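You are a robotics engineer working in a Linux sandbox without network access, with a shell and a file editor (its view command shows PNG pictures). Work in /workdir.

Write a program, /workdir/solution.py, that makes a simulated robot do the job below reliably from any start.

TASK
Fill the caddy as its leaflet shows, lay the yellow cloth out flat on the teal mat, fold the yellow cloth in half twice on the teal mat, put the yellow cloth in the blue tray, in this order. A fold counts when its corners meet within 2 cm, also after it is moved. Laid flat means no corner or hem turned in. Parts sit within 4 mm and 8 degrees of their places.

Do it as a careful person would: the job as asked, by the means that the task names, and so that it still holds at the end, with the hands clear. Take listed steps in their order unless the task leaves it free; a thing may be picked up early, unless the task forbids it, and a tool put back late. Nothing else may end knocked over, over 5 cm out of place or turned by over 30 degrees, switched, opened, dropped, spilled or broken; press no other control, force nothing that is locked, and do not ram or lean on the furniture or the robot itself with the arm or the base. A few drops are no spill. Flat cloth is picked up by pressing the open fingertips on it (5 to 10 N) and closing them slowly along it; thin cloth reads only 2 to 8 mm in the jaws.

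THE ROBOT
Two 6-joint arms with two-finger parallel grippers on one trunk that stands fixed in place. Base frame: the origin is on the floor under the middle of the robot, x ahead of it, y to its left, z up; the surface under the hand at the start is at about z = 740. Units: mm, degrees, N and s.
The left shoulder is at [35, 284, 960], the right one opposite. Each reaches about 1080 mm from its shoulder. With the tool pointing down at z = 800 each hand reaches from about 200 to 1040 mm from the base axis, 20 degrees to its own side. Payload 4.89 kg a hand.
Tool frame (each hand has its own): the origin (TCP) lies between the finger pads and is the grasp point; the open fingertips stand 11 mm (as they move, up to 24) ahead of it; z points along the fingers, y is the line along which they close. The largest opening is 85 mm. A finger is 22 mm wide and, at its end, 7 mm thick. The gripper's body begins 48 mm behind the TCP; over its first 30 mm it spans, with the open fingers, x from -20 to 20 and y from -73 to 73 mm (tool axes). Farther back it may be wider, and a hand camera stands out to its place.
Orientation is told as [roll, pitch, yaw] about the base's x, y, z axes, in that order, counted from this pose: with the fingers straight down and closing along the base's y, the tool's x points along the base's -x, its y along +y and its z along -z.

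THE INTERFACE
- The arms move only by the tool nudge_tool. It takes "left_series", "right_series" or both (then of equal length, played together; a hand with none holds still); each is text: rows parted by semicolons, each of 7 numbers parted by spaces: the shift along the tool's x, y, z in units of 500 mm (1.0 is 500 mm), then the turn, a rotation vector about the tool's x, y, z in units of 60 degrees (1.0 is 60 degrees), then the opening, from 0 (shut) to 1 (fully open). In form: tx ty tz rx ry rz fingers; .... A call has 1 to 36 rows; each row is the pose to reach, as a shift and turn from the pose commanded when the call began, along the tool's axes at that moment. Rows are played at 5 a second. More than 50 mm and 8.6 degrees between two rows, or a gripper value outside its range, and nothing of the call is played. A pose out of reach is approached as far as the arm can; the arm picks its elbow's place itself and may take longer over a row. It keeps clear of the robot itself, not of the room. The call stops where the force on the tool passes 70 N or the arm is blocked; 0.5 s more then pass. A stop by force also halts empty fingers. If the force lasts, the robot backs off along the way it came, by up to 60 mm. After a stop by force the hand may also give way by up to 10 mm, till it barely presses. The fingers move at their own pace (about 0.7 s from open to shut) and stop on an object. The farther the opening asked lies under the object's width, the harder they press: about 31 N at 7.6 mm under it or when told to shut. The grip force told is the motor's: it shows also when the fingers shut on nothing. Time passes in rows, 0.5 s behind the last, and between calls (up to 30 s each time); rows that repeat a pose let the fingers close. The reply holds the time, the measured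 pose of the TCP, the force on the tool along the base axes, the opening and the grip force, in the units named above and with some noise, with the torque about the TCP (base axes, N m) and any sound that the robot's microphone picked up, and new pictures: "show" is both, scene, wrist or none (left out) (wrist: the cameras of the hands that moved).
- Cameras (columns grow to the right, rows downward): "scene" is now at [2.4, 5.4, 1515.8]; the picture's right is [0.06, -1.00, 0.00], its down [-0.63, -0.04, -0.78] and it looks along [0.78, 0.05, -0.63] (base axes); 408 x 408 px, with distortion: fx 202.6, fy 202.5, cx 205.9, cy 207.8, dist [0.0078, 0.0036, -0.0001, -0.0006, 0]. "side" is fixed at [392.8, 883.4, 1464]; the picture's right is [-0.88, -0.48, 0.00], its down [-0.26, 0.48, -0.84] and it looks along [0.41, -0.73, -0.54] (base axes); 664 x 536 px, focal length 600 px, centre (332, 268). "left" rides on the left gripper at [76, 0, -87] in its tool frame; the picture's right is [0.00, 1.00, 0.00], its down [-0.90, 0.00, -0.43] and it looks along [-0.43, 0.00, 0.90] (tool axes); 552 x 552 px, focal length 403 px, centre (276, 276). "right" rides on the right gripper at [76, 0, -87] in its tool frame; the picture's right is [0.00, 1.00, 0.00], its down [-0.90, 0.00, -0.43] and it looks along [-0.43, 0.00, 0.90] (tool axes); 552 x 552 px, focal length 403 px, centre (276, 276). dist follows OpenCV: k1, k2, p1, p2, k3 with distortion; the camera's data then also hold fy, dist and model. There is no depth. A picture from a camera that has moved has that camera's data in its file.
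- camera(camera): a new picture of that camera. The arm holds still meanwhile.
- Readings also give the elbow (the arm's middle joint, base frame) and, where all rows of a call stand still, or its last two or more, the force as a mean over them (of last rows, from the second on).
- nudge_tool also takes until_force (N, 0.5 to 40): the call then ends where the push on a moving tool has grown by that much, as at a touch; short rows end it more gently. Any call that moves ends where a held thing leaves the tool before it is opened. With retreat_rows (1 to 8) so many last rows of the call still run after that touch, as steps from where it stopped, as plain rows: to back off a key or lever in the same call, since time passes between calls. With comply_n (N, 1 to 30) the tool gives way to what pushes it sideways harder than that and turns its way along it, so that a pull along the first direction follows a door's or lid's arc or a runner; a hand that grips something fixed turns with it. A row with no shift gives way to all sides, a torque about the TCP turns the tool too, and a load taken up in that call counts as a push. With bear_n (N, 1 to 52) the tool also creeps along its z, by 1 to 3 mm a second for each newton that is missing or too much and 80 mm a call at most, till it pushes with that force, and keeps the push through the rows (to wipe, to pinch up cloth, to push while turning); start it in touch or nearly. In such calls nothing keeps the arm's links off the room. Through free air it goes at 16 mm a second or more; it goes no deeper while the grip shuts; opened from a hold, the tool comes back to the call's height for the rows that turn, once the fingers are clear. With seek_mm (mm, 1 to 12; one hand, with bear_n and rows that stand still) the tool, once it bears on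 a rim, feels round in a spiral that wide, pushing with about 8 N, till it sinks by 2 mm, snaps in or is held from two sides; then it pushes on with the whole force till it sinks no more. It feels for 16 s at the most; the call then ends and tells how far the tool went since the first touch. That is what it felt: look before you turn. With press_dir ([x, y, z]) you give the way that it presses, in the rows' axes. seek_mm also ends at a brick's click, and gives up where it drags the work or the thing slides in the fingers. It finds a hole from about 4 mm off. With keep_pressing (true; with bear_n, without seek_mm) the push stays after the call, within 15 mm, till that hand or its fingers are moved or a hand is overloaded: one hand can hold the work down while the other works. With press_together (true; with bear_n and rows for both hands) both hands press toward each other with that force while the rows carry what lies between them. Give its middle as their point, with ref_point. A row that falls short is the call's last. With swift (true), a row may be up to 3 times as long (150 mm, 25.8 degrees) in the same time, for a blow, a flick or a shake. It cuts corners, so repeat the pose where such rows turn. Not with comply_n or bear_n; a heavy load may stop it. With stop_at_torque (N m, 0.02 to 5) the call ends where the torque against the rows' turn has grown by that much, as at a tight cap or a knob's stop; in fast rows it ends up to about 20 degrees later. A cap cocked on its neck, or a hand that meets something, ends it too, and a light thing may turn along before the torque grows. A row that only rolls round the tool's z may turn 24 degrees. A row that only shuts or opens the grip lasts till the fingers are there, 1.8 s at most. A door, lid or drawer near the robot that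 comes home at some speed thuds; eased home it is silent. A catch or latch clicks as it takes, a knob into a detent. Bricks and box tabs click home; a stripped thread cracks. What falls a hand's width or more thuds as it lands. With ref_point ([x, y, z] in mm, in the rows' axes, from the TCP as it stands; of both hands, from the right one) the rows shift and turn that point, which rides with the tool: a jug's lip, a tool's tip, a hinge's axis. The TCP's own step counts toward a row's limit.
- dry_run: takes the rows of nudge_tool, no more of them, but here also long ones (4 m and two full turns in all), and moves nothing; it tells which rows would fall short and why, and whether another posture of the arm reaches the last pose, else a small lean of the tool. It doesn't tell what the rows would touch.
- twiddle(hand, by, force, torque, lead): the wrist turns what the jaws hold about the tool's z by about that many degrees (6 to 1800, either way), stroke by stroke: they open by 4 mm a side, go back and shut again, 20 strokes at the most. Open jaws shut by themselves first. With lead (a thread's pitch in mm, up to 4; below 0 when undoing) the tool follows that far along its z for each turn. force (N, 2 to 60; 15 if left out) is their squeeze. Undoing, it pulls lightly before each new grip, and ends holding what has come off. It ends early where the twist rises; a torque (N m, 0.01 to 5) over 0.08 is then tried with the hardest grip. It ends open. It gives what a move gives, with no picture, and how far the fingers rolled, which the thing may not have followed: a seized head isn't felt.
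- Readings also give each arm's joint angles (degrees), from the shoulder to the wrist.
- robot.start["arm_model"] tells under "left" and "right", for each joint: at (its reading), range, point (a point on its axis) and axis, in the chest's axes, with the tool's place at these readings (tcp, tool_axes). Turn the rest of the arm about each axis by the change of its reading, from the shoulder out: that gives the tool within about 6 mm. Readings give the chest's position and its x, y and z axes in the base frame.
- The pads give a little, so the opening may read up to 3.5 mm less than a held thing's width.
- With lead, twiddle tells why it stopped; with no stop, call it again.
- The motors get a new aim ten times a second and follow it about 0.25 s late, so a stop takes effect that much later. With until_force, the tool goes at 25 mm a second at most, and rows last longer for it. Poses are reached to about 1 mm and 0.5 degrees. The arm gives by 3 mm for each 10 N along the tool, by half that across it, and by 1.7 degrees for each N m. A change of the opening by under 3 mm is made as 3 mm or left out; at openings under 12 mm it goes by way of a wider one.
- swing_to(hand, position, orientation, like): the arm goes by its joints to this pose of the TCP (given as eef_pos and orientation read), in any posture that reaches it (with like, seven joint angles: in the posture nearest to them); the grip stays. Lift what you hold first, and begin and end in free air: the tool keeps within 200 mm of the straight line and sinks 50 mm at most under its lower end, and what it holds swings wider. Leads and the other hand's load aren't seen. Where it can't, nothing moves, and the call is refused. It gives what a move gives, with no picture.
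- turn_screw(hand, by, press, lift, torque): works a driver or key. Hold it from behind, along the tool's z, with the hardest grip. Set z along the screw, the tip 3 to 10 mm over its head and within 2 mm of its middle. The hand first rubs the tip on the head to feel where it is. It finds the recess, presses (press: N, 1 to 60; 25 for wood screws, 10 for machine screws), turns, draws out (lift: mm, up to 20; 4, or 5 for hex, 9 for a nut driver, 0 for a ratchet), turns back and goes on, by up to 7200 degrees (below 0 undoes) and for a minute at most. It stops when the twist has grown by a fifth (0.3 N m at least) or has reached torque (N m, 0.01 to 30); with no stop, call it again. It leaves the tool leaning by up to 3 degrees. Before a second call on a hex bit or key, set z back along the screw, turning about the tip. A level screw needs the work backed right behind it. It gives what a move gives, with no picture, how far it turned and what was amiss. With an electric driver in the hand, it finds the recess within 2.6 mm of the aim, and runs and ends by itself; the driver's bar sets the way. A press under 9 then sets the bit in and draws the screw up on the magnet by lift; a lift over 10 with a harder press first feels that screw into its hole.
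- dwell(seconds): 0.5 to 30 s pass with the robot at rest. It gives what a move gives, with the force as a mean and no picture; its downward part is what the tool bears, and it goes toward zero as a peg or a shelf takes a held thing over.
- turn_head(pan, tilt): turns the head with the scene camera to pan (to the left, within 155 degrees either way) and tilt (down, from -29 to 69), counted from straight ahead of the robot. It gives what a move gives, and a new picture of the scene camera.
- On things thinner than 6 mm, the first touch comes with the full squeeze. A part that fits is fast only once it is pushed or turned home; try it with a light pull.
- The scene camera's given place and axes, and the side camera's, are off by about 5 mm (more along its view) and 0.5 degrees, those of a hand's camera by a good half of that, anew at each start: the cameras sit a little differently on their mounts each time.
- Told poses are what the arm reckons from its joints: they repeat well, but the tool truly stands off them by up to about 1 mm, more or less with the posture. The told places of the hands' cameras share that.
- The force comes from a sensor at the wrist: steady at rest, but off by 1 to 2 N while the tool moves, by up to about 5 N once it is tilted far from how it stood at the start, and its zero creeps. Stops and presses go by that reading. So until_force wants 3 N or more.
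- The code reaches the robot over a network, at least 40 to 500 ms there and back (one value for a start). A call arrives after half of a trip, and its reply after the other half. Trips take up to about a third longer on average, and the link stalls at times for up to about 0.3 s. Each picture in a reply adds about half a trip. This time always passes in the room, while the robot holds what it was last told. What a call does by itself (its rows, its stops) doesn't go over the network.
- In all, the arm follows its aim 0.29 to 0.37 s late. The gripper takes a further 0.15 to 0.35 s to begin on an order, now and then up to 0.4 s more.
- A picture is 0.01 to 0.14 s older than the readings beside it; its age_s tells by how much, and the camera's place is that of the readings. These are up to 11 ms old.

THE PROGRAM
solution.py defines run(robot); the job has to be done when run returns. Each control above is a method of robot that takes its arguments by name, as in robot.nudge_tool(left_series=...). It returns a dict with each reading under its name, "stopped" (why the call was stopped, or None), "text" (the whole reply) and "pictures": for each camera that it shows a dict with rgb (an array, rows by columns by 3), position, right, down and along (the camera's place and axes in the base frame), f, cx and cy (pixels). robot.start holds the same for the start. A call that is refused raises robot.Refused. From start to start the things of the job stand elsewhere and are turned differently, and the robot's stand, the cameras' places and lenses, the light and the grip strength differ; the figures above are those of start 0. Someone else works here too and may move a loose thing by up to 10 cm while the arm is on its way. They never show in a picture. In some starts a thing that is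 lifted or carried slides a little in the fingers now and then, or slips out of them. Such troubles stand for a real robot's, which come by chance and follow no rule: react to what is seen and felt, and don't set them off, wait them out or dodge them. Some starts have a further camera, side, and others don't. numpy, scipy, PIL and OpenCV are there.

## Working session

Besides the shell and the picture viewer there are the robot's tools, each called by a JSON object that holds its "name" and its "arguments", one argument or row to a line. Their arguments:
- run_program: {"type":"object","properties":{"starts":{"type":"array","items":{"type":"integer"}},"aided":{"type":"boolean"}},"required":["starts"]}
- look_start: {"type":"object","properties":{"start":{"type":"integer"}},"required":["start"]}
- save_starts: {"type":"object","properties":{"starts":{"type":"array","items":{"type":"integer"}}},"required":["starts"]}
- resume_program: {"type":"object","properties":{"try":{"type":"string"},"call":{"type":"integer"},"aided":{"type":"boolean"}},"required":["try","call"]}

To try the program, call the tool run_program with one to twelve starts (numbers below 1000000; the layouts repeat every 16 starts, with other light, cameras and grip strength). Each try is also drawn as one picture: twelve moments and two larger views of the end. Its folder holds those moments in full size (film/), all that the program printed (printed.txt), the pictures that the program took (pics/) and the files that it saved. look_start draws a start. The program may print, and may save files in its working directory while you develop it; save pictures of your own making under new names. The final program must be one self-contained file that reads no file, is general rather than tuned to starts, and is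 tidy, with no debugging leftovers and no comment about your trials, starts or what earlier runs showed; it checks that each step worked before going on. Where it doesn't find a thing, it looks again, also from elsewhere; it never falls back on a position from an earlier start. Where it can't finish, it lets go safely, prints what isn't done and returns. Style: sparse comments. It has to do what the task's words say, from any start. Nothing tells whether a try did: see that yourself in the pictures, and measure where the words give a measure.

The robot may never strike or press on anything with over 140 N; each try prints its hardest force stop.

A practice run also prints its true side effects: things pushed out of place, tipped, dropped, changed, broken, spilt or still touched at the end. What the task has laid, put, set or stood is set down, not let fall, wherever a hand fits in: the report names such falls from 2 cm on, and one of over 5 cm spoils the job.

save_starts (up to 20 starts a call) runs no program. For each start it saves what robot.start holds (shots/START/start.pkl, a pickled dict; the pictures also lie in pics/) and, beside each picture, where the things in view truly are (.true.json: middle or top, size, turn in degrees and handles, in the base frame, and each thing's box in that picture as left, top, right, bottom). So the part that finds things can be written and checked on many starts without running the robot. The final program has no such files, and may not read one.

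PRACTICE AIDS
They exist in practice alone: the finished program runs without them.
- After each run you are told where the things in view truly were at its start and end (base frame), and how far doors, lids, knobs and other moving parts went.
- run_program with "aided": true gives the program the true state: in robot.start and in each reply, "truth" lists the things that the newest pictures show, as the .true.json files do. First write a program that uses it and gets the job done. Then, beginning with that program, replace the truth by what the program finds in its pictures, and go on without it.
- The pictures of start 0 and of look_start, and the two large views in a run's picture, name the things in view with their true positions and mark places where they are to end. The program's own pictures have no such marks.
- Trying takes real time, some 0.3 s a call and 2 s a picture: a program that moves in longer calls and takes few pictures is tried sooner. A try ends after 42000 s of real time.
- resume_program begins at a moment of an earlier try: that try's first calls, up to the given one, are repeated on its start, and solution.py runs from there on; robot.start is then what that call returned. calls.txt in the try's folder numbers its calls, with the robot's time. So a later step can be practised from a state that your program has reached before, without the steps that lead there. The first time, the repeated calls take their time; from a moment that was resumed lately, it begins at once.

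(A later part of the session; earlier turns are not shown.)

```bash
cd /workdir && cat src/a_base.py src/b_view.py
```

```text
"""Fills the pouring caddy, then spreads the yellow cloth, folds it twice and lays it in the tray."""
import contextlib
import copy
import functools
import itertools

import cv2
import numpy as np
from scipy import ndimage
from scipy.optimize import least_squares
from scipy.spatial.transform import Rotation

UP = np.array([0.0, 0.0, 1.0])
TOOL_DOWN = np.diag([-1.0, 1.0, -1.0])
HANDS = ("left", "right")


class Trouble(Exception):
    """A step that cannot be finished."""


class Setback(Exception):
    """A step on the cloth that went wrong and can be begun again."""


# ---------------------------------------------------------------- geometry

def norm(v):
    return float(np.linalg.norm(v))


def unit(v):
    return np.asarray(v, float) / max(norm(v), 1e-9)


def wrap(angle, period=360.0):
    return (angle + period / 2) % period - period / 2


def heading(v):
    return float(np.degrees(np.arctan2(v[1], v[0])))


def toward(angle):
    return np.array([np.cos(np.radians(angle)), np.sin(np.radians(angle))])


def left_of(v):
    return np.array([-v[1], v[0]])


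def at(xy, z):
    return np.array([xy[0], xy[1], z], float)


def turn(axis, angle):
    return Rotation.from_rotvec(unit(axis) * np.radians(angle)).as_matrix()


def spin(angle):
    c, s = toward(angle)
    return np.array([[c, -s, 0.0], [s, c, 0.0], [0.0, 0.0, 1.0]])


def pose_of(position, yaw=0.0, lean=0.0, bank=0.0):
    """A tool pose. A positive lean points the fingers along yaw, away from the hand's camera."""
    return np.array([*position, yaw, lean, bank], float)


def axes_of(pose):
    return Rotation.from_euler("xyz", [pose[5], -pose[4], pose[3]], degrees=True).as_matrix() @ TOOL_DOWN


def pose_with(position, axes):
    bank, pitch, yaw = Rotation.from_matrix(axes @ TOOL_DOWN).as_euler("xyz", degrees=True)
    return pose_of(position, yaw, -pitch, bank)


def shifted(pose, shift):
    return np.r_[pose[:3] + np.asarray(shift, float), pose[3:]]


def backed(pose, by):
    return shifted(pose, -by * axes_of(pose)[:, 2])


def at_height(pose, z):
    return np.r_[pose[:2], z, pose[3:]]


def stand(xy, z, yaw=0.0):
    """Where a thing is: the middle of its foot, its yaw, and its tilt about the base's x and y."""
    return np.array([xy[0], xy[1], z, yaw, 0.0, 0.0], float)


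def tilt_of(where):
    return Rotation.from_rotvec([where[4], where[5], 0.0], degrees=True).as_matrix()


def placed(points, where):
    return np.asarray(points, float) @ (tilt_of(where) @ spin(where[3])).T + where[:3]


def own_axes(points, where):
    return (np.asarray(points, float)[..., :2] - where[:2]) @ spin(where[3])[:2, :2]


def circle(radius, z, n=36, centre=(0.0, 0.0)):
    a = np.arange(n) * 2 * np.pi / n
    return np.c_[centre[0] + radius * np.cos(a), centre[1] + radius * np.sin(a), np.full(n, float(z))]


def oblong(length, width, z, n=48, power=4.0, centre=(0.0, 0.0)):
    a = (np.arange(n) + 0.5) * 2 * np.pi / n
    c, s = np.cos(a) * length ** 0.7, np.sin(a) * width ** 0.7
    k = (np.abs(2 * c / length) ** power + np.abs(2 * s / width) ** power) ** (-1 / power)
    return np.c_[centre[0] + c * k, centre[1] + s * k, np.full(n, float(z))]


def rectangle(length, width, z, n=1, margin=0.0):
    corners = np.array([[1, 1], [-1, 1], [-1, -1], [1, -1], [1, 1]]) * [length / 2, width / 2]
    shares = np.linspace(margin, 1 - margin, n, endpoint=margin > 0)[:, None]
    xy = np.vstack([a + shares * (b - a) for a, b in zip(corners, corners[1:])])
    return np.c_[xy, np.full(len(xy), float(z))]


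def disc(inner, outer, z):
    return np.vstack([circle(r, z, int(2 * r) + 4) for r in np.linspace(inner, outer, int((outer - inner) / 3) + 2)])


def sheet_of(length, width, z, n=14):
    x, y = np.meshgrid(np.linspace(-0.5, 0.5, n) * length, np.linspace(-0.5, 0.5, n) * width)
    return np.c_[x.ravel(), y.ravel(), np.full(n * n, float(z))]


# ---------------------------------------------------------------- the gripper's shape

WIDE = 85.0
CAMERA = np.array([76.0, 0.0, -87.0])
CAMERA_TILT = 25.5
CAMERA_AXES = turn([0, 1, 0], -CAMERA_TILT) @ spin(90.0)


def tip_ahead(gap):
    """How far the fingertips stand ahead of the TCP."""
    return 24.4 - 57 * (1 - np.sqrt(1 - ((gap / 2 - 5) / 58.5) ** 2))


def gripper_blocks(gap):
    """Corner points, in tool axes, of the convex pieces of the fingers and the body."""
    tip, face = tip_ahead(gap), gap / 2
    pad = [(11, face, tip), (11, face + 7, tip), (11, face, tip - 38), (11, face + 14, tip - 38)]
    link = [(14, face - 1, tip - 39), (14, face + 16, tip - 30), (19, face + 27, tip - 56),
            (19, 0.45 * face + 54, -80), (19, 5, -90)]
    body = [(20, -2, -50), (20, 30, -50), (34, -2, -84), (20, 36, -84)]
    return [np.array([(x * sx, y * sy, z) for x, y, z in piece for sx in (-1, 1)], float)
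            for piece in (pad, link, body) for sy in (-1, 1)]


# ---------------------------------------------------------------- pictures

HUES = {"teal": (178, 18, 0.35), "blue": (215, 16, 0.4), "purple": (296, 22, 0.4),
        "pink": (344, 18, 0.22), "wood": (31, 13, 0.38)}


def ramp(value, low, high):
    return np.clip((value - low) / (high - low), 0.0, 1.0)


def white_gains(picture):
    """Gains that turn the table top a neutral light grey."""
    pixels = np.asarray(picture["rgb"], float).reshape(-1, 3)
    plain = pixels[(np.ptp(pixels, axis=1) < 0.2 * pixels.max(1)) & (pixels.max(1) > 125)]
    return 200.0 / np.median(plain, 0) if len(plain) > 500 else np.ones(3)


class View:
    """A picture with its camera. mount corrects the told place: a turn in degrees, then a shift."""

    def __init__(self, picture, gains=(1, 1, 1), mount=None, gap=None):
        self.rgb = np.asarray(picture["rgb"], np.float32) * np.asarray(gains, np.float32)
        u, _, v = np.linalg.svd(np.column_stack([picture[k] for k in ("right", "down", "along")]))
        self.told_axes, self.told_place = u @ v, np.array(picture["position"], float)
        self.focal = np.array([picture["f"], picture.get("fy", picture["f"])])
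        self.centre = np.array([picture["cx"], picture["cy"]]) - 0.5
        self.remount(np.zeros(6) if mount is None else mount)
        self.smooth = cv2.GaussianBlur(self.rgb, (0, 0), 0.8)
        self.clear = np.ones(self.rgb.shape[:2], np.float32)
        self.maps = {}
        if gap is not None:
            for block in gripper_blocks(gap):
                pixels = self.project((block - CAMERA) @ CAMERA_AXES @ self.told_axes.T + self.told_place)
                cv2.fillConvexPoly(self.clear, cv2.convexHull(pixels.astype(np.int32)), 0)
            self.clear = cv2.erode(self.clear, np.ones((25, 25) if mount is None else (9, 9)))

    def remount(self, mount):
        self.place = self.told_place + self.told_axes @ mount[3:]
        self.axes = self.told_axes @ Rotation.from_rotvec(mount[:3], degrees=True).as_matrix()

    def project(self, points):
        local = (np.asarray(points, float) - self.place) @ self.axes
        return local[..., :2] / np.maximum(local[..., 2:], 1.0) * self.focal + self.centre

    def sample(self, image, pixels):
        grid = np.clip(np.asarray(pixels, np.float32), -1e4, 1e4)
        if grid.ndim == 2:
            return self.sample(image, grid[None])[0]
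        return cv2.remap(image, grid, None, cv2.INTER_LINEAR)

    def colour(self, name):
        """How much each pixel is of this colour, from 0 to 1."""
        if not self.maps:
            hue, saturation, value = cv2.split(cv2.cvtColor(self.smooth / 255, cv2.COLOR_RGB2HSV))
            for key, (middle, width, least) in HUES.items():
                self.maps[key] = (ramp(np.abs(wrap(hue - middle)), width + 4, width - 4)
                                  * ramp(saturation, least - 0.06, least + 0.06) * ramp(value, 0.1, 0.18))
            red, green, blue = cv2.split(self.smooth)
            self.maps["yellow"] = (ramp((np.minimum(red, green) - blue) / (red + green + blue + 30), 0.07, 0.13)
                                   * ramp(green / (red + 1), 0.66, 0.72))
            plain = ramp(saturation, 0.26, 0.18)
            self.maps["white"] = plain * ramp(value, 0.52, 0.64)
            self.maps["pale"] = ramp(saturation, 0.34, 0.22) * ramp(value, 0.2, 0.3)
            self.maps["grey"] = plain * ramp(value, 0.6, 0.5)
            self.maps["shade"] = self.maps["pale"] * ramp(value, 0.72, 0.55)
            self.maps["black"] = ramp(value, 0.36, 0.27) * ramp(saturation, 0.6, 0.4)
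            slope = np.hypot(*np.gradient(cv2.GaussianBlur(self.smooth[..., :2].mean(2), (0, 0), 0.8)))
            self.maps["edge"] = ramp(cv2.dilate(slope, np.ones((3, 3))), 1.5, 6.0)
        return self.maps[name]

    def shows(self, name, points):
        """The mean of a colour over those of the points that are in sight, and their share."""
        pixels = self.project(points)
        seen = self.sample(self.clear, pixels) > 0.9
        return float(self.sample(self.colour(name), pixels)[seen].mean()) if seen.any() else 0.0, seen.mean()


# ---------------------------------------------------------------- fitting known shapes

X, Y, Z, YAW, TILT_X, TILT_Y = np.eye(6)


def outline(points, change, foot=None):
    """An edge, anticlockwise from above, with the colour change to its outer side and the foot of its wall."""
    along = np.roll(points, -1, 0) - np.roll(points, 1, 0)
    along /= np.linalg.norm(along, axis=1, keepdims=True)
    return np.hstack([points, points if foot is None else foot, along, np.tile(unit(change), (len(points), 1))])


def facing(edge, angle, within):
    """The stretch of an edge that lies toward this angle from the thing's middle."""
    return edge[np.abs(wrap(np.degrees(np.arctan2(edge[:, 1], edge[:, 0])) - angle)) <= within]


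class Shape:
    """A thing's looks: patches (colour, weight, points at one height) to find it by, outlines to measure it by."""

    def __init__(self, patches, outlines, period=None, cell=2.0):
        self.patches, self.cell = patches, cell
        self.top, self.foot, self.along, self.change = np.hsplit(np.vstack(outlines), 4)
        self.yaws = np.arange(0.0, period, 5.0) if period else [0.0]
        self.free = [X, Y, YAW] if period else [X, Y]

    def candidates(self, views, centre, span, allowed=None, count=3):
        """The places where the patches match best, each with a score of up to 1."""
        cell = self.cell
        margin = int(max(np.linalg.norm(p[:, :2], axis=1).max() for _, _, p in self.patches) / cell) + 2
        steps = np.arange(-int(span / cell) - margin, int(span / cell) + margin + 1) * cell
        ground = np.stack(np.meshgrid(centre[0] + steps, centre[1] + steps), -1)
        layers = []
        for name, weight, points in self.patches:
            places = np.dstack([ground, np.full(ground.shape[:2], centre[2] + points[0, 2])])
            pixels = [view.project(places) for view in views]
            total = sum(v.sample(v.colour(name) * v.clear, p) for v, p in zip(views, pixels))
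            seen = sum(v.sample(v.clear, p) for v, p in zip(views, pixels))
            layers.append((weight * (total + 0.003) / (seen + 0.01)).astype(np.float32))
        ground = ground[margin:-margin, margin:-margin]
        best, best_yaw = np.full(ground.shape[:2], -9.0), np.zeros(ground.shape[:2])
        for yaw in self.yaws:
            score = 0.0
            for layer, (_, _, points) in zip(layers, self.patches):
                kernel = np.zeros((2 * margin + 1,) * 2, np.float32)
                spots = np.rint((points @ spin(yaw).T)[:, :2] / cell).astype(int) + margin
                np.add.at(kernel, (spots[:, 1], spots[:, 0]), 1 / len(spots))
                score = score + cv2.matchTemplate(layer, kernel, cv2.TM_CCORR)
            best_yaw[score > best] = yaw
            best = np.maximum(best, score)
        if allowed is not None:
            best[~allowed(ground)] = -9.0
        for _ in range(count):
            k = np.unravel_index(np.argmax(best), best.shape)
            yield stand(ground[k], centre[2], best_yaw[k]), best[k] / sum(w for _, w, _ in self.patches if w > 0)
            best[np.linalg.norm(ground - ground[k], axis=2) < 6 * cell] = -9.0

    def measure(self, view, where, reach):
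        """Finds each outline point's edge in the picture, at most reach pixels from where it is expected."""
        top = view.project(placed(self.top, where))
        along = view.project(placed(self.top + self.along, where)) - top
        normals = along[:, ::-1] * [-1, 1] / np.maximum(np.linalg.norm(along, axis=1, keepdims=True), 1e-6)
        wall_seen = ((view.project(placed(self.foot, where)) - top) * normals).sum(1) > 0
        points = np.where(wall_seen[:, None], self.foot, self.top)
        pixels = view.project(placed(points, where))
        steps = np.arange(-reach - 1, reach + 1.1, 0.5)
        lines = pixels[:, None] + steps[:, None] * normals[:, None]
        colours = view.sample(view.smooth, lines)
        rise = colours[:, 2:] - colours[:, :-2]
        slope = np.where(self.change.any(1)[:, None], np.einsum("nkc,nc->nk", rise, self.change),
                         np.linalg.norm(rise, axis=2))
        peaks = (slope[:, 1:-1] >= slope[:, :-2]) & (slope[:, 1:-1] > slope[:, 2:])
        k = np.argmax(slope[:, 1:-1] * peaks * (1 - 0.5 * (steps[2:-2] / reach) ** 2), 1) + 1
        n = np.arange(len(k))
        before, peak, after = slope[n, k - 1], slope[n, k], slope[n, k + 1]
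        offset = steps[k + 1] + 0.25 * np.clip((before - after) / np.minimum(before - 2 * peak + after, -1e-6), -1, 1)
        seen = view.sample(view.clear, lines).min(1) > 0.9
        weights = seen * peaks[n, k - 1] * ramp(peak, 3.0, 25.0)
        return points, pixels + offset[:, None] * normals, normals, weights, seen, offset

    @staticmethod
    def errors(view, where, measured):
        points, spots, normals, weights = measured[:4]
        return ((view.project(placed(points, where)) - spots) * normals).sum(1) * np.sqrt(weights)

    def support(self, view, where):
        """The share of the outline in sight that lies on a clear edge, and the share that is in sight."""
        weights, seen, offset = self.measure(view, where, 3)[3:]
        return float(((np.abs(offset) < 1.5) & (weights > 0.1)).sum() / max(seen.sum(), 1)), float(seen.mean())

    def fit(self, views, where, free=None, reaches=(9, 5, 3, 2), firm=0.03):
        """Moves the shape along the free directions onto its edges; firm holds it to where it was."""
        free = np.array(self.free if free is None else free)
        step = np.zeros(len(free))
        for reach in reaches:
            measured = [self.measure(view, where + step @ free, reach) for view in views]

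            def errors(x):
                e = np.concatenate([self.errors(v, where + x @ free, m) for v, m in zip(views, measured)]) * 4 / reach
                return np.r_[np.sign(e) * np.sqrt(np.log1p(e * e)) * reach / 4, firm * x]

            step = least_squares(errors, step, ftol=1e-4).x
        return where + step @ free

    def calibrate(self, views, where, height_doubt):
        """How a hand's camera sits on its mount, from several views of this thing; also where the thing is."""
        doubt = np.array([0.4, 0.4, 0.4, 3.0, 3.0, 3.0, height_doubt])
        measured = [self.measure(v, self.fit([v], where, [X, Y, Z, YAW], (14, 9, 5, 3)), 3) for v in views]

        def errors(x):
            for view in views:
                view.remount(x[:6])
            own = [self.errors(view, stand(x[6:8], x[8], x[9]), m) for view, m in zip(views, measured)]
            return np.concatenate(own + [2.0 * np.r_[x[:6], x[8] - where[2]] / doubt])

        x = least_squares(errors, np.r_[np.zeros(6), where[:4]], loss="soft_l1", f_scale=1.5).x
        errors(x)
        return x[:6], stand(x[6:8], x[8], x[9])


# ---------------------------------------------------------------- the things of the job

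DARKER, LIGHTER, ANY = (-1, -1, -1), (1, 1, 1), (0, 0, 0)
MAT_SIDE, MAT_HEIGHT, TRAY_SIDE, TRAY_FLOOR, TRAY_RIM, CADDY_FLOOR = 380.0, 2.0, 220.0, 4.0, 22.0, 12.0
SIDES = {"pink": -1, "white": 1}
RINGS = {"pot": (86.0, -47.0, 20.5, 24.9, 21.0), "cup": (78.0, 42.0, 23.3, 27.7, 24.0), "rod": (24.0, 50.0, 4.9, 9.3, 44.0)}
MOULD_SEAT = (0.0, -47.0)


def ring_points(colour):
    return np.vstack([circle((inner + outer) / 2, 22, 30, (SIDES[colour] * x, y))
                      for x, y, inner, outer, _ in (RINGS["pot"], RINGS["cup"])])


def well(x, size=1.0):
    a = np.arange(30) * 2 * np.pi / 30
    return np.c_[x + size * 13 * np.cos(a) * (1 + 0.19 * np.sin(a)), size * (16 * np.sin(a) - 0.5), np.full(30, 16.0)]


def pot_shape(colour):
    return Shape([(colour, 1.0, disc(0, 13, 41)), ("black", 1.0, disc(17, 19, 41)), ("black", -1.0, disc(0, 13, 41))],
                 [outline(circle(15.1, 41, 48), DARKER)])


def cup_shape(colour):
    inside = [("pink", 2.0, disc(0, 25, 62)), ("pink", -0.5, disc(32, 35, 62))] if colour == "pink" else [
        ("pale", 1.0, disc(0, 25, 62)), ("shade", 0.5, disc(0, 22, 62)), ("black", -1.0, disc(10, 25, 62)),
        ("shade", -0.3, disc(32, 35, 62))]
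    return Shape(inside + [("edge", 1.0, circle(27, 62, 60)), ("edge", -0.4, circle(20, 62, 40))],
                 [outline(circle(27.8, 62, 64), ANY, circle(22.0, 0.5, 64)),
                  outline(circle(26.2, 62, 64), LIGHTER)])


MAT = Shape([("teal", 1.0, sheet_of(360, 360, 0)), ("teal", 1.0, rectangle(366, 366, 0, 30)),
             ("teal", -1.0, rectangle(396, 396, 0, 30))],
            [outline(rectangle(MAT_SIDE, MAT_SIDE, MAT_HEIGHT, 40, 0.02), (1, 0.3, 0.3))], period=90, cell=5.0)
TRAY = Shape([("blue", 1.0, sheet_of(200, 200, TRAY_RIM)), ("blue", 1.0, rectangle(208, 208, TRAY_RIM, 20)),
              ("blue", -1.0, rectangle(244, 244, TRAY_RIM, 20))],
             [outline(rectangle(TRAY_SIDE, TRAY_SIDE, TRAY_RIM - 1, 20, 0.1), (1, 0.3, -0.8),
                      rectangle(TRAY_SIDE - 2, TRAY_SIDE - 2, 1, 20, 0.1))], period=90, cell=4.0)
CADDY = Shape([("grey", 1.0, rectangle(218, 158, CADDY_FLOOR, 20)), ("grey", 1.0, sheet_of(200, 20, CADDY_FLOOR)),
               ("grey", -1.0, rectangle(250, 190, CADDY_FLOOR, 20)), ("pink", 1.0, ring_points("pink")),
               ("white", 0.5, ring_points("white")), ("purple", 1.0, oblong(109, 53, 14, centre=MOULD_SEAT))],
              [outline(circle(r, z, 36 if r > 10 else 16, (side * x, y)), change) for side in (-1, 1)
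               for x, y, inner, outer, z in RINGS.values() for r, change in ((inner, LIGHTER), (outer, DARKER))],
              period=360, cell=2.5)
BLOCK = Shape([("wood", 1.0, sheet_of(92, 42, 35)), ("wood", -0.7, rectangle(116, 66, 35, 14))],
              [outline(rectangle(100, 50, 35, 20, 0.06), (0, 0.5, 1), rectangle(100, 50, 0, 20, 0.06))], period=180)
MOULD = Shape([("purple", 1.0, sheet_of(90, 36, 16)), ("purple", -0.7, oblong(116, 61, 16))],
              [outline(oblong(100.5, 45.2, 16, 72), (-1, 1, -0.2), oblong(102, 47, 1, 72))], period=180)
WELLS = [Shape([], [outline(well(x, size), (1, 0, 1)) for x in (-31, 0, 31)]) for size in (1.0, 1.05, 1.1)]


def by_wells(view, where):
    """How well the mould's shell-shaped wells fit the picture about here, and where and which way round they put it."""
    found = []
    for shape, way, along in itertools.product(WELLS, (0, 180), (0, -5, 5)):
        start = where + way * YAW + np.r_[along * toward(where[3]), 0, 0, 0, 0]
        fitted = shape.fit([view], start, [X, Y, YAW], (5, 3, 2), firm=0.3)
        weights, seen, offset = shape.measure(view, fitted, 3)[3:]
        astray = offset * norm(view.place - where[:3]) / view.focal[0]
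        found.append(((weights * np.exp(-(astray / 0.6) ** 2)).sum() / max(seen.sum(), 1), fitted))
    return max(found, key=lambda pair: pair[0])


def held_shape(kind, gap):
    """A part as the hand's camera sees it from the part's -x side."""
    if kind == "mould":
        rim = outline(oblong(101.7, 45.2, 15, 240), ANY, oblong(103.4, 47, 0, 240))
        edges = [outline(well(x) - 0.5 * UP, (1, 0, 1)) for x in (-31, 0, 31)] + [facing(rim, a, 12) for a in (0, 180)]
    elif kind == "pot":
        edges = [outline(circle(15.1, 41, 40), DARKER), facing(outline(circle(21, 29.5, 60), LIGHTER), 180, 60),
                 facing(outline(circle(20, 0, 90), DARKER), 180, 50)]
    elif kind == "cup":
        squeezed = np.array([1.0, 1.0, 1.0]) + (55 - gap) * np.array([0.002, -0.012, 0.0])
        edges = [facing(outline(circle(26.3, 62, 90) * squeezed, LIGHTER), 180, 36),
                 facing(outline(circle(21.7, 0, 120) * squeezed, DARKER), 180, 44)]
    else:
        side = np.outer(np.arange(0, 30, 3), UP)
        edges = [facing(outline(circle(4.3, 0, 48), DARKER), 180, 50),
                 outline(side[::-1] + (0, 4.5, 0), DARKER)[1:-1], outline(side - (0, 4.5, 0), DARKER)[1:-1]]
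    return Shape([], edges)


def ring_shape(kind):
    """The side of a ring that a part above it leaves in sight."""
    _, _, inner, outer, top = RINGS[kind]
    within, top = (180 if kind == "rod" else 70), top - CADDY_FLOOR
    return Shape([], [facing(outline(circle(inner, top, 72), LIGHTER), 180, within),
                      facing(outline(circle(outer, top, 72), DARKER), 180, within)])
```

```bash
cd /workdir && cat src/d_bench.py dev/f_common.py; cat dev/lg.sh dev/short.py; ls runs/048_start37; cat runs/048_start37/log.txt
```

```text
# ---------------------------------------------------------------- the work bench

@functools.lru_cache(maxsize=None)
def hand_balls(gap):
    """Balls (x, y, z, radius) in tool axes that cover the hand and its camera."""
    points = np.vstack([(a + b) / 2 for block in gripper_blocks(gap)[:4]
                        for a, b in itertools.combinations_with_replacement(block, 2)])
    points = np.unique(np.rint(points), axis=0)
    return np.vstack([np.c_[points, np.zeros(len(points))], [0, 0, -95, 45], [0, 0, -160, 48],
                      [*(CAMERA + [5, 0, -15]), 32], [45, 0, -115, 22], [-50, 0, -125, 30]])


def eye_pose(target, distance, yaw, lean, above=6.0):
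    """The tool pose whose camera sees the target at this distance, some degrees above the picture's middle."""
    axes = axes_of(pose_of((0, 0, 0), yaw, lean))
    along = axes @ turn([0, 1, 0], above - CAMERA_TILT) @ UP
    return pose_of(target - distance * along - axes @ CAMERA, yaw, lean)


class Bench:
    """What is known of the table, and how to get about over it."""

    def __init__(self, robot):
        self.rig = Rig(robot)
        self.table = 740.0
        self.mat = self.caddy = self.block = self.tray = self.edge = None
        self.parts = [Part("mould", "purple")] + [Part(kind, colour) for kind in RINGS for colour in ("white", "pink")]
        self.holds = {}

    def on_mat(self, x, y, z=0.0):
        return placed([x, y, z], self.mat)

    def ground(self, xy):
        if self.caddy is not None and (np.abs(own_axes(xy, self.caddy)) < (115, 85)).all():
            return self.table + CADDY_FLOOR
        return self.table + MAT_HEIGHT * (np.abs(own_axes(xy, self.mat)).max() < MAT_SIDE / 2 + 12)

    def columns(self, skip=None):
        """What stands in the way, as upright cylinders (x, y, top, radius)."""
        found = [np.c_[placed(part.columns[:, :3], part.where), part.columns[:, 3]]
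                 for part in self.parts if part.where is not None and part is not skip]
        if self.caddy is not None:
            rings = np.array([(side * x, y, z, r) for x, y, _, r, z in RINGS.values() for side in (-1, 1)])
            found.append(np.c_[placed(rings[:, :3], self.caddy), rings[:, 3]])
            found.append(np.c_[placed(sheet_of(170, 110, CADDY_FLOOR + 4, 4), self.caddy), np.full(16, 38)])
        if self.block is not None:
            found.append(np.c_[placed([(x, 0, 35) for x in (-28, 0, 28)], self.block), np.full(3, 32)])
        if self.tray is not None:
            found.append(np.c_[placed(rectangle(212, 212, TRAY_RIM, 14), self.tray), np.full(56, 8)])
        return np.vstack(found + [[0, 0, 0, 0]])

    def clearance(self, poses, gap, skip=None, load=None):
        """The least room, at each pose, between the hand with its load and what stands on the table."""
        balls = hand_balls(round(gap))
        if load is not None:
            balls = np.vstack([balls, np.c_[load, np.zeros(len(load))]])
        columns, room = self.columns(skip), []
        for pose in poses:
            points = balls[:, :3] @ axes_of(pose).T + pose[:3]
            near = columns[(np.linalg.norm(columns[:, :2] - pose[:2], axis=1) < 260) | (columns[:, 3] == 0)]
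            beside = np.linalg.norm(points[:, None, :2] - near[:, :2], axis=2) - near[:, 3]
            free = np.maximum(beside, points[:, None, 2] - near[:, 2]).min(1)
            if self.mat is not None:
                # The leaflet leans back behind the mat.
                ahead, aside = (own_axes(points, self.mat) - (MAT_SIDE / 2 + 45, -110)).T
                free = np.minimum(free, np.maximum(0.9 * (0.45 * (points[:, 2] - self.table) - ahead), -aside))
            free = np.minimum(free, np.where(balls[:, 3] > 0, points[:, 2] - self.table, np.inf))
            room.append((free - balls[:, 3]).min())
        return np.array(room)

    def route(self, hand, goal, gap, skip=None, load=None):
        """The lowest of a few simple ways to the goal that stays in reach and clear of things."""
        arm = self.rig.arms[hand]
        start, goal = self.rig.pose(hand), arm.unwound(goal)
        need = min(14.0, self.clearance([start, goal], gap, skip, load).min() - 2)
        spare = min(4.0, arm.solve(start)[0] - 1)
        across = at(unit(spin(90)[:2, :2] @ (goal - start)[:2]), 0)
        lowest = min(start[2], goal[2])
        heights = [0.0, *np.arange(lowest + 20, max(lowest + 200, self.table + 300), 20)]
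        detours = ((0, 0), (60, 0), (0, 70), (0, -70), (130, 0), (220, 0))
        for room, z, (inward, aside) in itertools.product((need, need - 10), heights, detours):
            ends = [at_height(p, max(p[2], z)) for p in (start, goal)]
            ends = [p if arm.reaches(p, spare=spare) else arm.within(p, 8) for p in ends]
            vias = [shifted(arm.drawn_in(ends[0] + share * (ends[1] - ends[0]), inward), aside * across)
                    for share in (0.25, 0.75) if inward or aside]
            path = [start, ends[0], *vias, ends[1], goal]
            path = [b for a, b in zip(path, path[1:]) if norm(b - a) > 1e-6] or [goal]
            steps = [p for a, b in zip([start] + path, path) for p in np.linspace(a, b, int(norm(b - a) / 12) + 2)]
            if arm.reaches(*steps, spare=spare) and all(self.clearance([p], gap, skip, load)[0] >= room for p in steps):
                return path
        raise Trouble(f"no free way for the {hand} hand")

    def travel(self, hand, goal, gap=None, **options):
        """Takes a hand to the goal. One that holds a part keeps its grip."""
        hold = self.holds.get(hand)
        gap = self.rig.gaps[hand] if gap is None or hold else gap
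        path = self.route(hand, goal, max(gap, self.rig.gap(hand)), hold and hold.part, hold and hold.load())
        return self.rig.go(hand, *path, gap=gap, **options)

    def park(self, hand):
        """Takes a hand out of the other's way and out of the pictures."""
        arm = self.rig.arms[hand]
        side = np.sign(arm.base[1])
        y = side * np.clip(side * self.mat[1] + 420, 380, 620)
        goal = pose_of((540, y, self.table + 280), arm.bearing((540, y)))
        if norm(self.rig.pose(hand)[:3] - goal[:3]) > 30:
            self.travel(hand, goal, WIDE)

    def look(self, hand, xy, distance=330.0, roll=0.0, lean=0.0):
        """A picture of a place on the table, from as nearly this side and distance as the arm allows."""
        arm = self.rig.arms[hand]
        target, yaw = at(xy, self.table + 15), arm.bearing(xy) + roll
        tilts = [lean + more * np.sign(np.cos(np.radians(roll))) for more in (0, 7, 14, 21)]
        poses = [eye_pose(target, distance, yaw, tilt) for tilt in tilts]
        poses = [at_height(pose, max(pose[2], self.table + 150 + 90 * (hand in self.holds))) for pose in poses]
        pose = next((p for p in poses if arm.reaches(p, spare=15)), poses[-1])
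        self.travel(hand, arm.within(pose, 15), WIDE, settle=2)
        return self.rig.view(hand)

    def spot(self, shape, view, xy, span, least, supported=0.55, allowed=None, z=None):
        """Where the picture shows this shape within span of xy, or None."""
        best = (0.0, None)
        for where, score in shape.candidates([view], at(xy, self.table if z is None else z), span, allowed):
            if score >= least:
                where = shape.fit([view], where, reaches=(12, 7, 4, 2))
                support, seen = shape.support(view, where)
                if support > supported and seen > 0.45 and score * support * seen > best[0]:
                    best = (score * support * seen, where)
        return best[1]

    def search(self, name, finder, first, hands=HANDS):
        """Looks here and there over the table till the finder has its thing."""
        places = [(x, y) for y in (0, 220, 420, -220, -420, 620) for x in (-90, 90)]
        places = [self.on_mat(x, y)[:2] for x, y in places]
        for k, xy in enumerate([first, first] + sorted(places, key=lambda p: norm(p - first))):
            hand = max(hands, key=lambda h: 250 * (h == "left") - norm(xy - self.rig.arms[h].base[:2]))
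            self.park(other(hand))
            found = finder(self.look(hand, xy, 340, roll=(0, 70, -40)[min(k, 2)]), xy)
            if found is not None:
                return found
        raise Trouble(f"the {name} is nowhere to be seen")

    def find_mat(self):
        rig = self.rig
        views = [rig.view(name, picture) for name, picture in rig.robot.start["pictures"].items() if name != "side"]
        for pan in (0, 30, -30, None):
            where, score = next(MAT.candidates(views, np.array([800.0, 0.0, self.table]), 600))
            if score > 0.5:
                self.mat = stand(where, self.table, wrap(where[3], 90))
                return
            if pan is not None:
                views = [rig.view("scene", rig.robot.turn_head(pan=pan, tilt=42)["pictures"]["scene"])]
        raise Trouble("the teal mat is nowhere to be seen")

    def find_caddy(self, hands=HANDS):
        first = self.on_mat(50, 380)[:2] if self.caddy is None else self.caddy[:2]
        self.caddy = self.search("caddy", lambda view, xy: self.spot(CADDY, view, xy, 200, 0.5, 0.4), first, hands)

    def find_tray(self):
        first = self.on_mat(-90, -335)[:2] if self.tray is None else self.tray[:2]
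        self.tray = self.search("blue tray", lambda view, xy: self.spot(TRAY, view, xy, 200, 0.6), first, ["right"])

    def find_edge(self, views):
        """How far the table's near edge lies from the mat's middle."""
        steps = -MAT_SIDE / 2 - np.arange(6.0, 200.0)
        grid = np.stack(np.meshgrid(steps, np.arange(-180.0, 180.0, 6.0), [0.0]), -1)[:, :, 0]
        found = []
        for view in views:
            pixels = view.project(placed(grid, self.mat))
            pale, seen = view.sample(view.colour("white"), pixels) > 0.5, view.sample(view.clear, pixels) > 0.9
            for row, shown in zip(pale, seen):
                k = np.argmin(row)
                from_above = own_axes(view.place, self.mat)[0] > steps[k] + 5
                if k > 5 and from_above and shown[:k + 8].all() and not row[k:k + 8].any():
                    found.append(steps[k] + 0.5)
        return float(np.median(found)) if len(found) >= 10 else None

    def survey(self):
        """Finds the fixtures and measures how the hands' cameras sit."""
        rig = self.rig
        self.find_mat()
        for _ in range(3):
            self.find_caddy()
            views = [self.look("left", self.caddy[:2], *how)
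                     for how in ((225, 0, 0), (250, -75, -10), (270, -150, -20), (260, 110, -15))]
            mount, caddy = CADDY.calibrate(views, self.caddy, 1.0)
            if min(CADDY.support(view, caddy)[0] for view in views) > 0.8:
                break
        else:
            raise Trouble("the pictures of the caddy do not agree")
        rig.mounts["left"], self.caddy, self.table = mount, caddy, caddy[2]
        self.park("left")
        self.mat[2] = self.table
        views = [self.look("right", self.on_mat(x, y)[:2], *how)
                 for x, y, *how in ((-20, -20, 400, 0, 0), (-110, -110, 230, -100, -15),
                                    (-20, -40, 380, 150, -20), (-100, -110, 240, 60, -15))]
        self.mat = MAT.fit(views[:1], self.mat, reaches=(30, 14, 7, 3))
        rig.mounts["right"], mat = MAT.calibrate(views, self.mat, 0.1)
        self.mat = stand(mat, self.table, mat[3])
        self.edge = self.find_edge(views)
        if self.edge is None:
            first = self.on_mat(-MAT_SIDE / 2, 0)[:2]
            self.edge = self.search("table's edge", lambda view, _: self.find_edge([view]), first)
        self.find_tray()
        return views


def other(hand):
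    return HANDS[1 - HANDS.index(hand)]


# ---- development only
import json as _json, traceback as _tb, time as _time, pickle as _pk, re as _re
_LOG = open("log.txt", "w")
_STATE = {"n": 0, "truth": None, "clock": 0, "robot": None, "side": False}
_T0 = _time.time()
np.set_printoptions(suppress=True, linewidth=400, precision=1)
def true(name):
    return next((t for t in _STATE["truth"] or [] if t["name"] == name), None)
def cloth_truth():
    t = true("yellow cloth")
    if not t: return "?"
    c = np.array(t["own_corners"]); d = lambda i, j: round(norm(c[i] - c[j])); m = _STATE.get("mat", np.zeros(6))
    own = np.c_[own_axes(c, m), c[:, 2] - m[2]].round().astype(int)
    return "T " + " ".join(",".join(map(str, p)) for p in own) + f" o={t['lies_open']} d={d(0, 1)},{d(1, 2)},{d(2, 3)},{d(3, 0)},{d(0, 2)},{d(1, 3)}"
class Late(BaseException): pass
def _draw(show, name):
    m = show.middle; g = np.arange(-230, 230.); mat = _STATE["mat"]
    m = np.clip(m, show.origin + 250, show.origin + 410)
    X, Y = np.meshgrid(m[0] - g, m[1] - g, indexing="ij")
    v = show._views[-1]; im = v.sample(v.rgb, v.project(placed(np.dstack([X, Y, np.full(X.shape, 3.)]), mat))).clip(0, 255).astype(np.uint8)
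    px = lambda p: (int(m[1] - p[1] + 230), int(m[0] - p[0] + 230))
    for p, c in zip(show.points[::3], show.cut[::3]): cv2.circle(im, px(p), 0, (255, 0, 255) if c else (0, 0, 0))
    for c in show.corners: cv2.circle(im, px(c.tip), 7, (255, 0, 0), 1); cv2.putText(im, f"{c.merit:.1f}", px(c.tip + (0, -9)), 0, .5, (255, 0, 0), 1)
    t = true("yellow cloth")
    for k, c in enumerate(t["own_corners"] if t else []):
        c = own_axes(c, mat); cv2.drawMarker(im, px(c), (0, 0, 255), cv2.MARKER_CROSS, 8); cv2.putText(im, str(k), px(c + (0, 18)), 0, .5, (0, 0, 255), 1)
    cv2.imwrite(name, im[..., ::-1], [cv2.IMWRITE_JPEG_QUALITY, 90])
def note(*a, show=None, also=None, eyes=()):
    tag = str(a[0]); extra = ""; n = _STATE["n"]
    if tag.startswith("@@") and _STATE["aided"]:
        for cam in list(eyes) or ["side" if _STATE["side"] else "scene"]:
            rgb = _STATE["robot"].camera(camera=cam)["pictures"][cam]["rgb"]
            cv2.imwrite(f"p_{n:04d}_{cam}.jpg", np.asarray(rgb)[..., ::-1], [cv2.IMWRITE_JPEG_QUALITY, 92])
        extra = cloth_truth()
    elif tag.startswith("@") and not tag.startswith("@@"): extra = cloth_truth()
    line = " ".join(map(str, a))
    if "Traceback" not in line: line = line.replace("\n", " ")
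    line = _re.sub(r"np\.float\d+|array|np\.int\d+", "", line); line = _re.sub(r"(\d\.\d\d)\d+", r"\1", line); line = _re.sub(r"(\d)\.(?=[\] ,])", r"\1", line); line = _re.sub(r" +", " ", line).replace("([", "[").replace("])", "]").replace("[ ", "[")
    print(f"[{n} {_STATE['clock']:.0f}s {_time.time()-_T0:.0f}r]", line, "|", extra, file=_LOG, flush=True)
    if show is not None and show.found: _draw(show, f"o_{n:04d}.jpg")
    if also is not None and also.found: _draw(also, f"o_{n:04d}b.jpg")
    if _time.time() - _T0 > _STATE.get("cap", 1e9) or tag in _STATE.get("until", ()):
        _STATE["cap"] = 1e9; _STATE["until"] = (); raise Late()
_init = Outline.__init__
def _keep(self, bench, views, *a):
    self._views = list(views); _init(self, bench, self._views, *a)
Outline.__init__ = _keep
class Spy:
    def __init__(s, r):
        s._r = r; s.start = r.start; s.Refused = r.Refused; s._t = open("truth.jsonl", "w")
        _STATE.update(truth=r.start.get("truth"), robot=s, side="side" in r.start["pictures"], aided="truth" in r.start)
    def __getattr__(s, name):
        def call(**k):
            r = getattr(s._r, name)(**k); _STATE["n"] += 1
            _STATE["clock"] = r.get("clock", _STATE["clock"])
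            rec = {"n": _STATE["n"], "name": name, "opts": {a: b for a, b in k.items() if "series" not in a}, "stopped": r.get("stopped")}
            rec.update({a: b for a, b in r.items() if a.startswith(HANDS) and "joint" not in a and "elbow" not in a})
            if r.get("pictures"):
                rec["cam"] = {c: np.array(p["position"]).tolist() for c, p in r["pictures"].items()}
                if r.get("truth"): _STATE["truth"] = rec["truth"] = r["truth"]
            rec["say"] = [l for l in r.get("text", "").split("\n") if not l.startswith(("left_", "right_", "chest", "head", "clock", "left joints", "right joints", "taken"))]
            print(_json.dumps(rec, default=float), file=s._t, flush=True)
            return r
        return call
def save_state(bench):
    first = bench.rig.robot.start; _STATE['mat'] = bench.mat
    _pk.dump({"start": {k: first[k] for k in ("arm_model", "chest position")}, "gains": bench.rig.gains, "mounts": bench.rig.mounts, "side": _STATE["side"],
              **{k: getattr(bench, k) for k in ("table", "mat", "caddy", "block", "tray", "edge")}}, open("state.pkl", "wb"))
def resumed(robot, folder, gaps=None):
    """A bench as it stood after the caddy was filled in that run."""
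    s = _pk.load(open(f"/workdir/runs/{folder}/state.pkl", "rb"))
    robot.start.setdefault("pictures", {})
    spy = Spy(robot); spy.start = {**robot.start, **s["start"], "pictures": {}}
    bench = Bench(spy); _STATE.update(side=s["side"], aided=True)
    for k in ("table", "mat", "caddy", "block", "tray", "edge"): setattr(bench, k, s[k])
    bench.rig.gains, bench.rig.mounts = s["gains"], s["mounts"]
    for p in bench.parts:
        w = placed(p.seat, bench.caddy); p.where, p.seated = stand(w, w[2], bench.caddy[3]), True
    for h in HANDS:
        if bench.rig.gap(h) < 13: bench.rig.gaps[h] = 0.0
    save_state(bench)
    return bench
#!/bin/bash
# lg.sh RUN "STARTS" PATTERN [width]
for s in $2; do echo "== $s"; grep -E "^\[[0-9]+ [0-9]+s [0-9]+r\] @*($3)" /workdir/runs/$1_start$s/log.txt | sed -E 's/stopped in row.*got/STOP/; s/ [0-9]+s [0-9]+r\]/]/; s/\(([01]\.[0-9]+)\)/\1/g; s/@//g' | cut -c1-${4:-220}; done
import sys,json,re
run=sys.argv[1]
for s in sys.argv[2].split(','):
    d=f'/workdir/runs/{run}_start{s}'; L=open(d+'/log.txt').read().split('\n')
    R={r['n']:r for r in map(json.loads,open(d+'/truth.jsonl'))}
    for i,l in enumerate(L):
        if 'SETBACK' in l:
            n=int(l[1:].split()[0]); 
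            while R[n]['name']!='nudge_tool': n-=1
            r=R[n]; print(s,n,re.sub(r'\[\d+ \S+ \S+\] ','',L[i-1])[:60],'|',[ (r[h+'_eef_pos'],r[h+'_orientation']) for h in('left','right')],[x[:230] for x in r['say'] if x])
calls.txt
film
film.png
log.txt
pics
printed.txt
q_001.jpg
q_003.jpg
q_005.jpg
q_007.jpg
q_009.jpg
q_011.jpg
q_013.jpg
q_015.jpg
solution.py
truth.jsonl
[1 0s 124r] open 74.4 0.1 [707 56.3 801.4] [707.0, 57.0, 773.0], 0) None | 
[3 173s 126r] grip 48 48.4 8.4 [707.2 56.2 801.3] [707.0, 56.0, 773.0], 0) stopped in row 4 (left hand): the held thing left the tool; the commanded pose is now the measured one | 
[5 176s 129r] grip 45 46.5 4.7 [707.6 56.1 802.4] [707.0, 56.0, 773.0], 0) stopped in row 4 (left hand): the held thing left the tool; the commanded pose is now the measured one | 
[7 178s 131r] grip 42 44.0 8.1 [707.6 56.1 802.8] [707.0, 56.0, 773.0], 0) None | 
[9 180s 133r] grip 39 41.9 12.0 [707.4 55.9 803.1] [707.0, 56.0, 773.0], 0) None | 
[11 182s 135r] lift 41.9 11.2 [707.2 56.3 828.2] [706.0, 56.0, 798.0], 0) None | 
[13 186s 139r] carry 41.5 10.6 [837.7 346.4 847.7] [837.0, 346.0, 818.0], 1) None | 
[15 190s 144r] back 41.5 11.0 [707.7 56.2 847.5] [707.0, 56.0, 818.0], 1) None | 
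```

```bash
cd /workdir && cat dev/util.py | head -60; cat dev/t_m12.py; ls runs/048_start37/pics | head -30; python3 - <<'E'
import cv2,numpy as np
ims=[cv2.imread(f'/workdir/runs/048_start37/q_{k:03d}.jpg') for k in (1,3,9,13)]
cv2.imwrite('/workdir/out/m.png',np.vstack([np.hstack(ims[:2]),np.hstack(ims[2:])]))
E
```

```text
import json,glob,numpy as np,cv2
from PIL import Image
def pic(path):
    d=json.load(open(path[:-4]+'.json')); d={k:(np.array(v,float) if isinstance(v,list) else v) for k,v in d.items()}
    d['rgb']=np.array(Image.open(path).convert('RGB')); return d
def truth(s):
    T={}
    for f in glob.glob(f'/workdir/shots/{s}/pics/*.true.json'):
        for t in json.load(open(f))['things']: T[t['name']]=t
    return T
def sheet(ims,cols,out='/workdir/out/m.png',scale=1,labels=None):
    ims=[np.array(Image.open(i).convert('RGB')) if isinstance(i,str) else i for i in ims]
    ims=[np.dstack([i]*3) if i.ndim==2 else i for i in ims]
    ims=[cv2.resize(np.ascontiguousarray(i).astype(np.uint8),None,fx=scale,fy=scale,interpolation=cv2.INTER_AREA if scale<1 else cv2.INTER_CUBIC) for i in ims]
    h=max(i.shape[0] for i in ims);w=max(i.shape[1] for i in ims)
    S=np.zeros((h*((len(ims)-1)//cols+1),w*cols,3),np.uint8)
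    for k,i in enumerate(ims):
        if labels: cv2.putText(i,str(labels[k]),(4,16),0,.5,(255,0,0),2)
        S[k//cols*h:k//cols*h+i.shape[0],k%cols*w:k%cols*w+i.shape[1]]=i
    Image.fromarray(S).save(out)
def load():
    ns={}
    for f in sorted(glob.glob('/workdir/src/[a-z]_*.py')): exec(compile(open(f).read(),f,'exec'),ns)
    return ns
def draw(view,pts,im=None,col=(0,255,0),k=1):
    if im is None: im=cv2.resize(view.rgb.astype(np.uint8),None,fx=k,fy=k,interpolation=cv2.INTER_CUBIC)
    for u,v in view.project(pts):
        if abs(u)<1e4 and abs(v)<1e4: cv2.circle(im,(int(((u+.5)*k-.5)*16),int(((v+.5)*k-.5)*16)),16,col,-1,cv2.LINE_AA,4)
    return im
import sys,json,pickle; sys.path.insert(0,'/workdir/dev')
from util import *
N=load(); globals().update(N); N['note']=lambda *a,**k: print(*a)
np.set_printoptions(precision=1,suppress=True)
R=[json.loads(l) for l in open('/workdir/runs/034_start12/truth.jsonl')]; R={r['n']:r for r in R}
class Rg:
    def __init__(s): s.n=32
    def pose(s,h): r=R[s.n]; o=r['left_orientation']; return pose_of(r['left_eef_pos'],o[2],-o[1],o[0])
    def gap(s,h): return R[s.n]['left_finger_gap']
rig=Rg(); part=Part('mould','purple'); mount=np.array([0.2,-0.1,-0.1,0.8,-0.7,-0.1])
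g=white_gains(pic('/workdir/runs/034_start12/pics/000_left.png'))
h=Hold(rig,'left',part,stand((864.1,256.9),742.4,129.8))
rig.n=34; h.measure(View(pic('/workdir/runs/034_start12/pics/046_left.png'),g,mount,46.3)); print(h.where())
rig.n=37; h.take(h.where()-(4.4-6)*Z); print(h.where())
rig.n=38; h.measure(View(pic('/workdir/runs/034_start12/pics/051_left.png'),g,mount,46.1),True); print(h.where())
109_left.json
109_left.png
111_left.json
111_left.png
113_left.json
113_left.png
115_left.json
115_left.png
118_left.json
118_left.png
120_left.json
120_left.png
122_left.json
122_left.png
124_left.json
124_left.png
```

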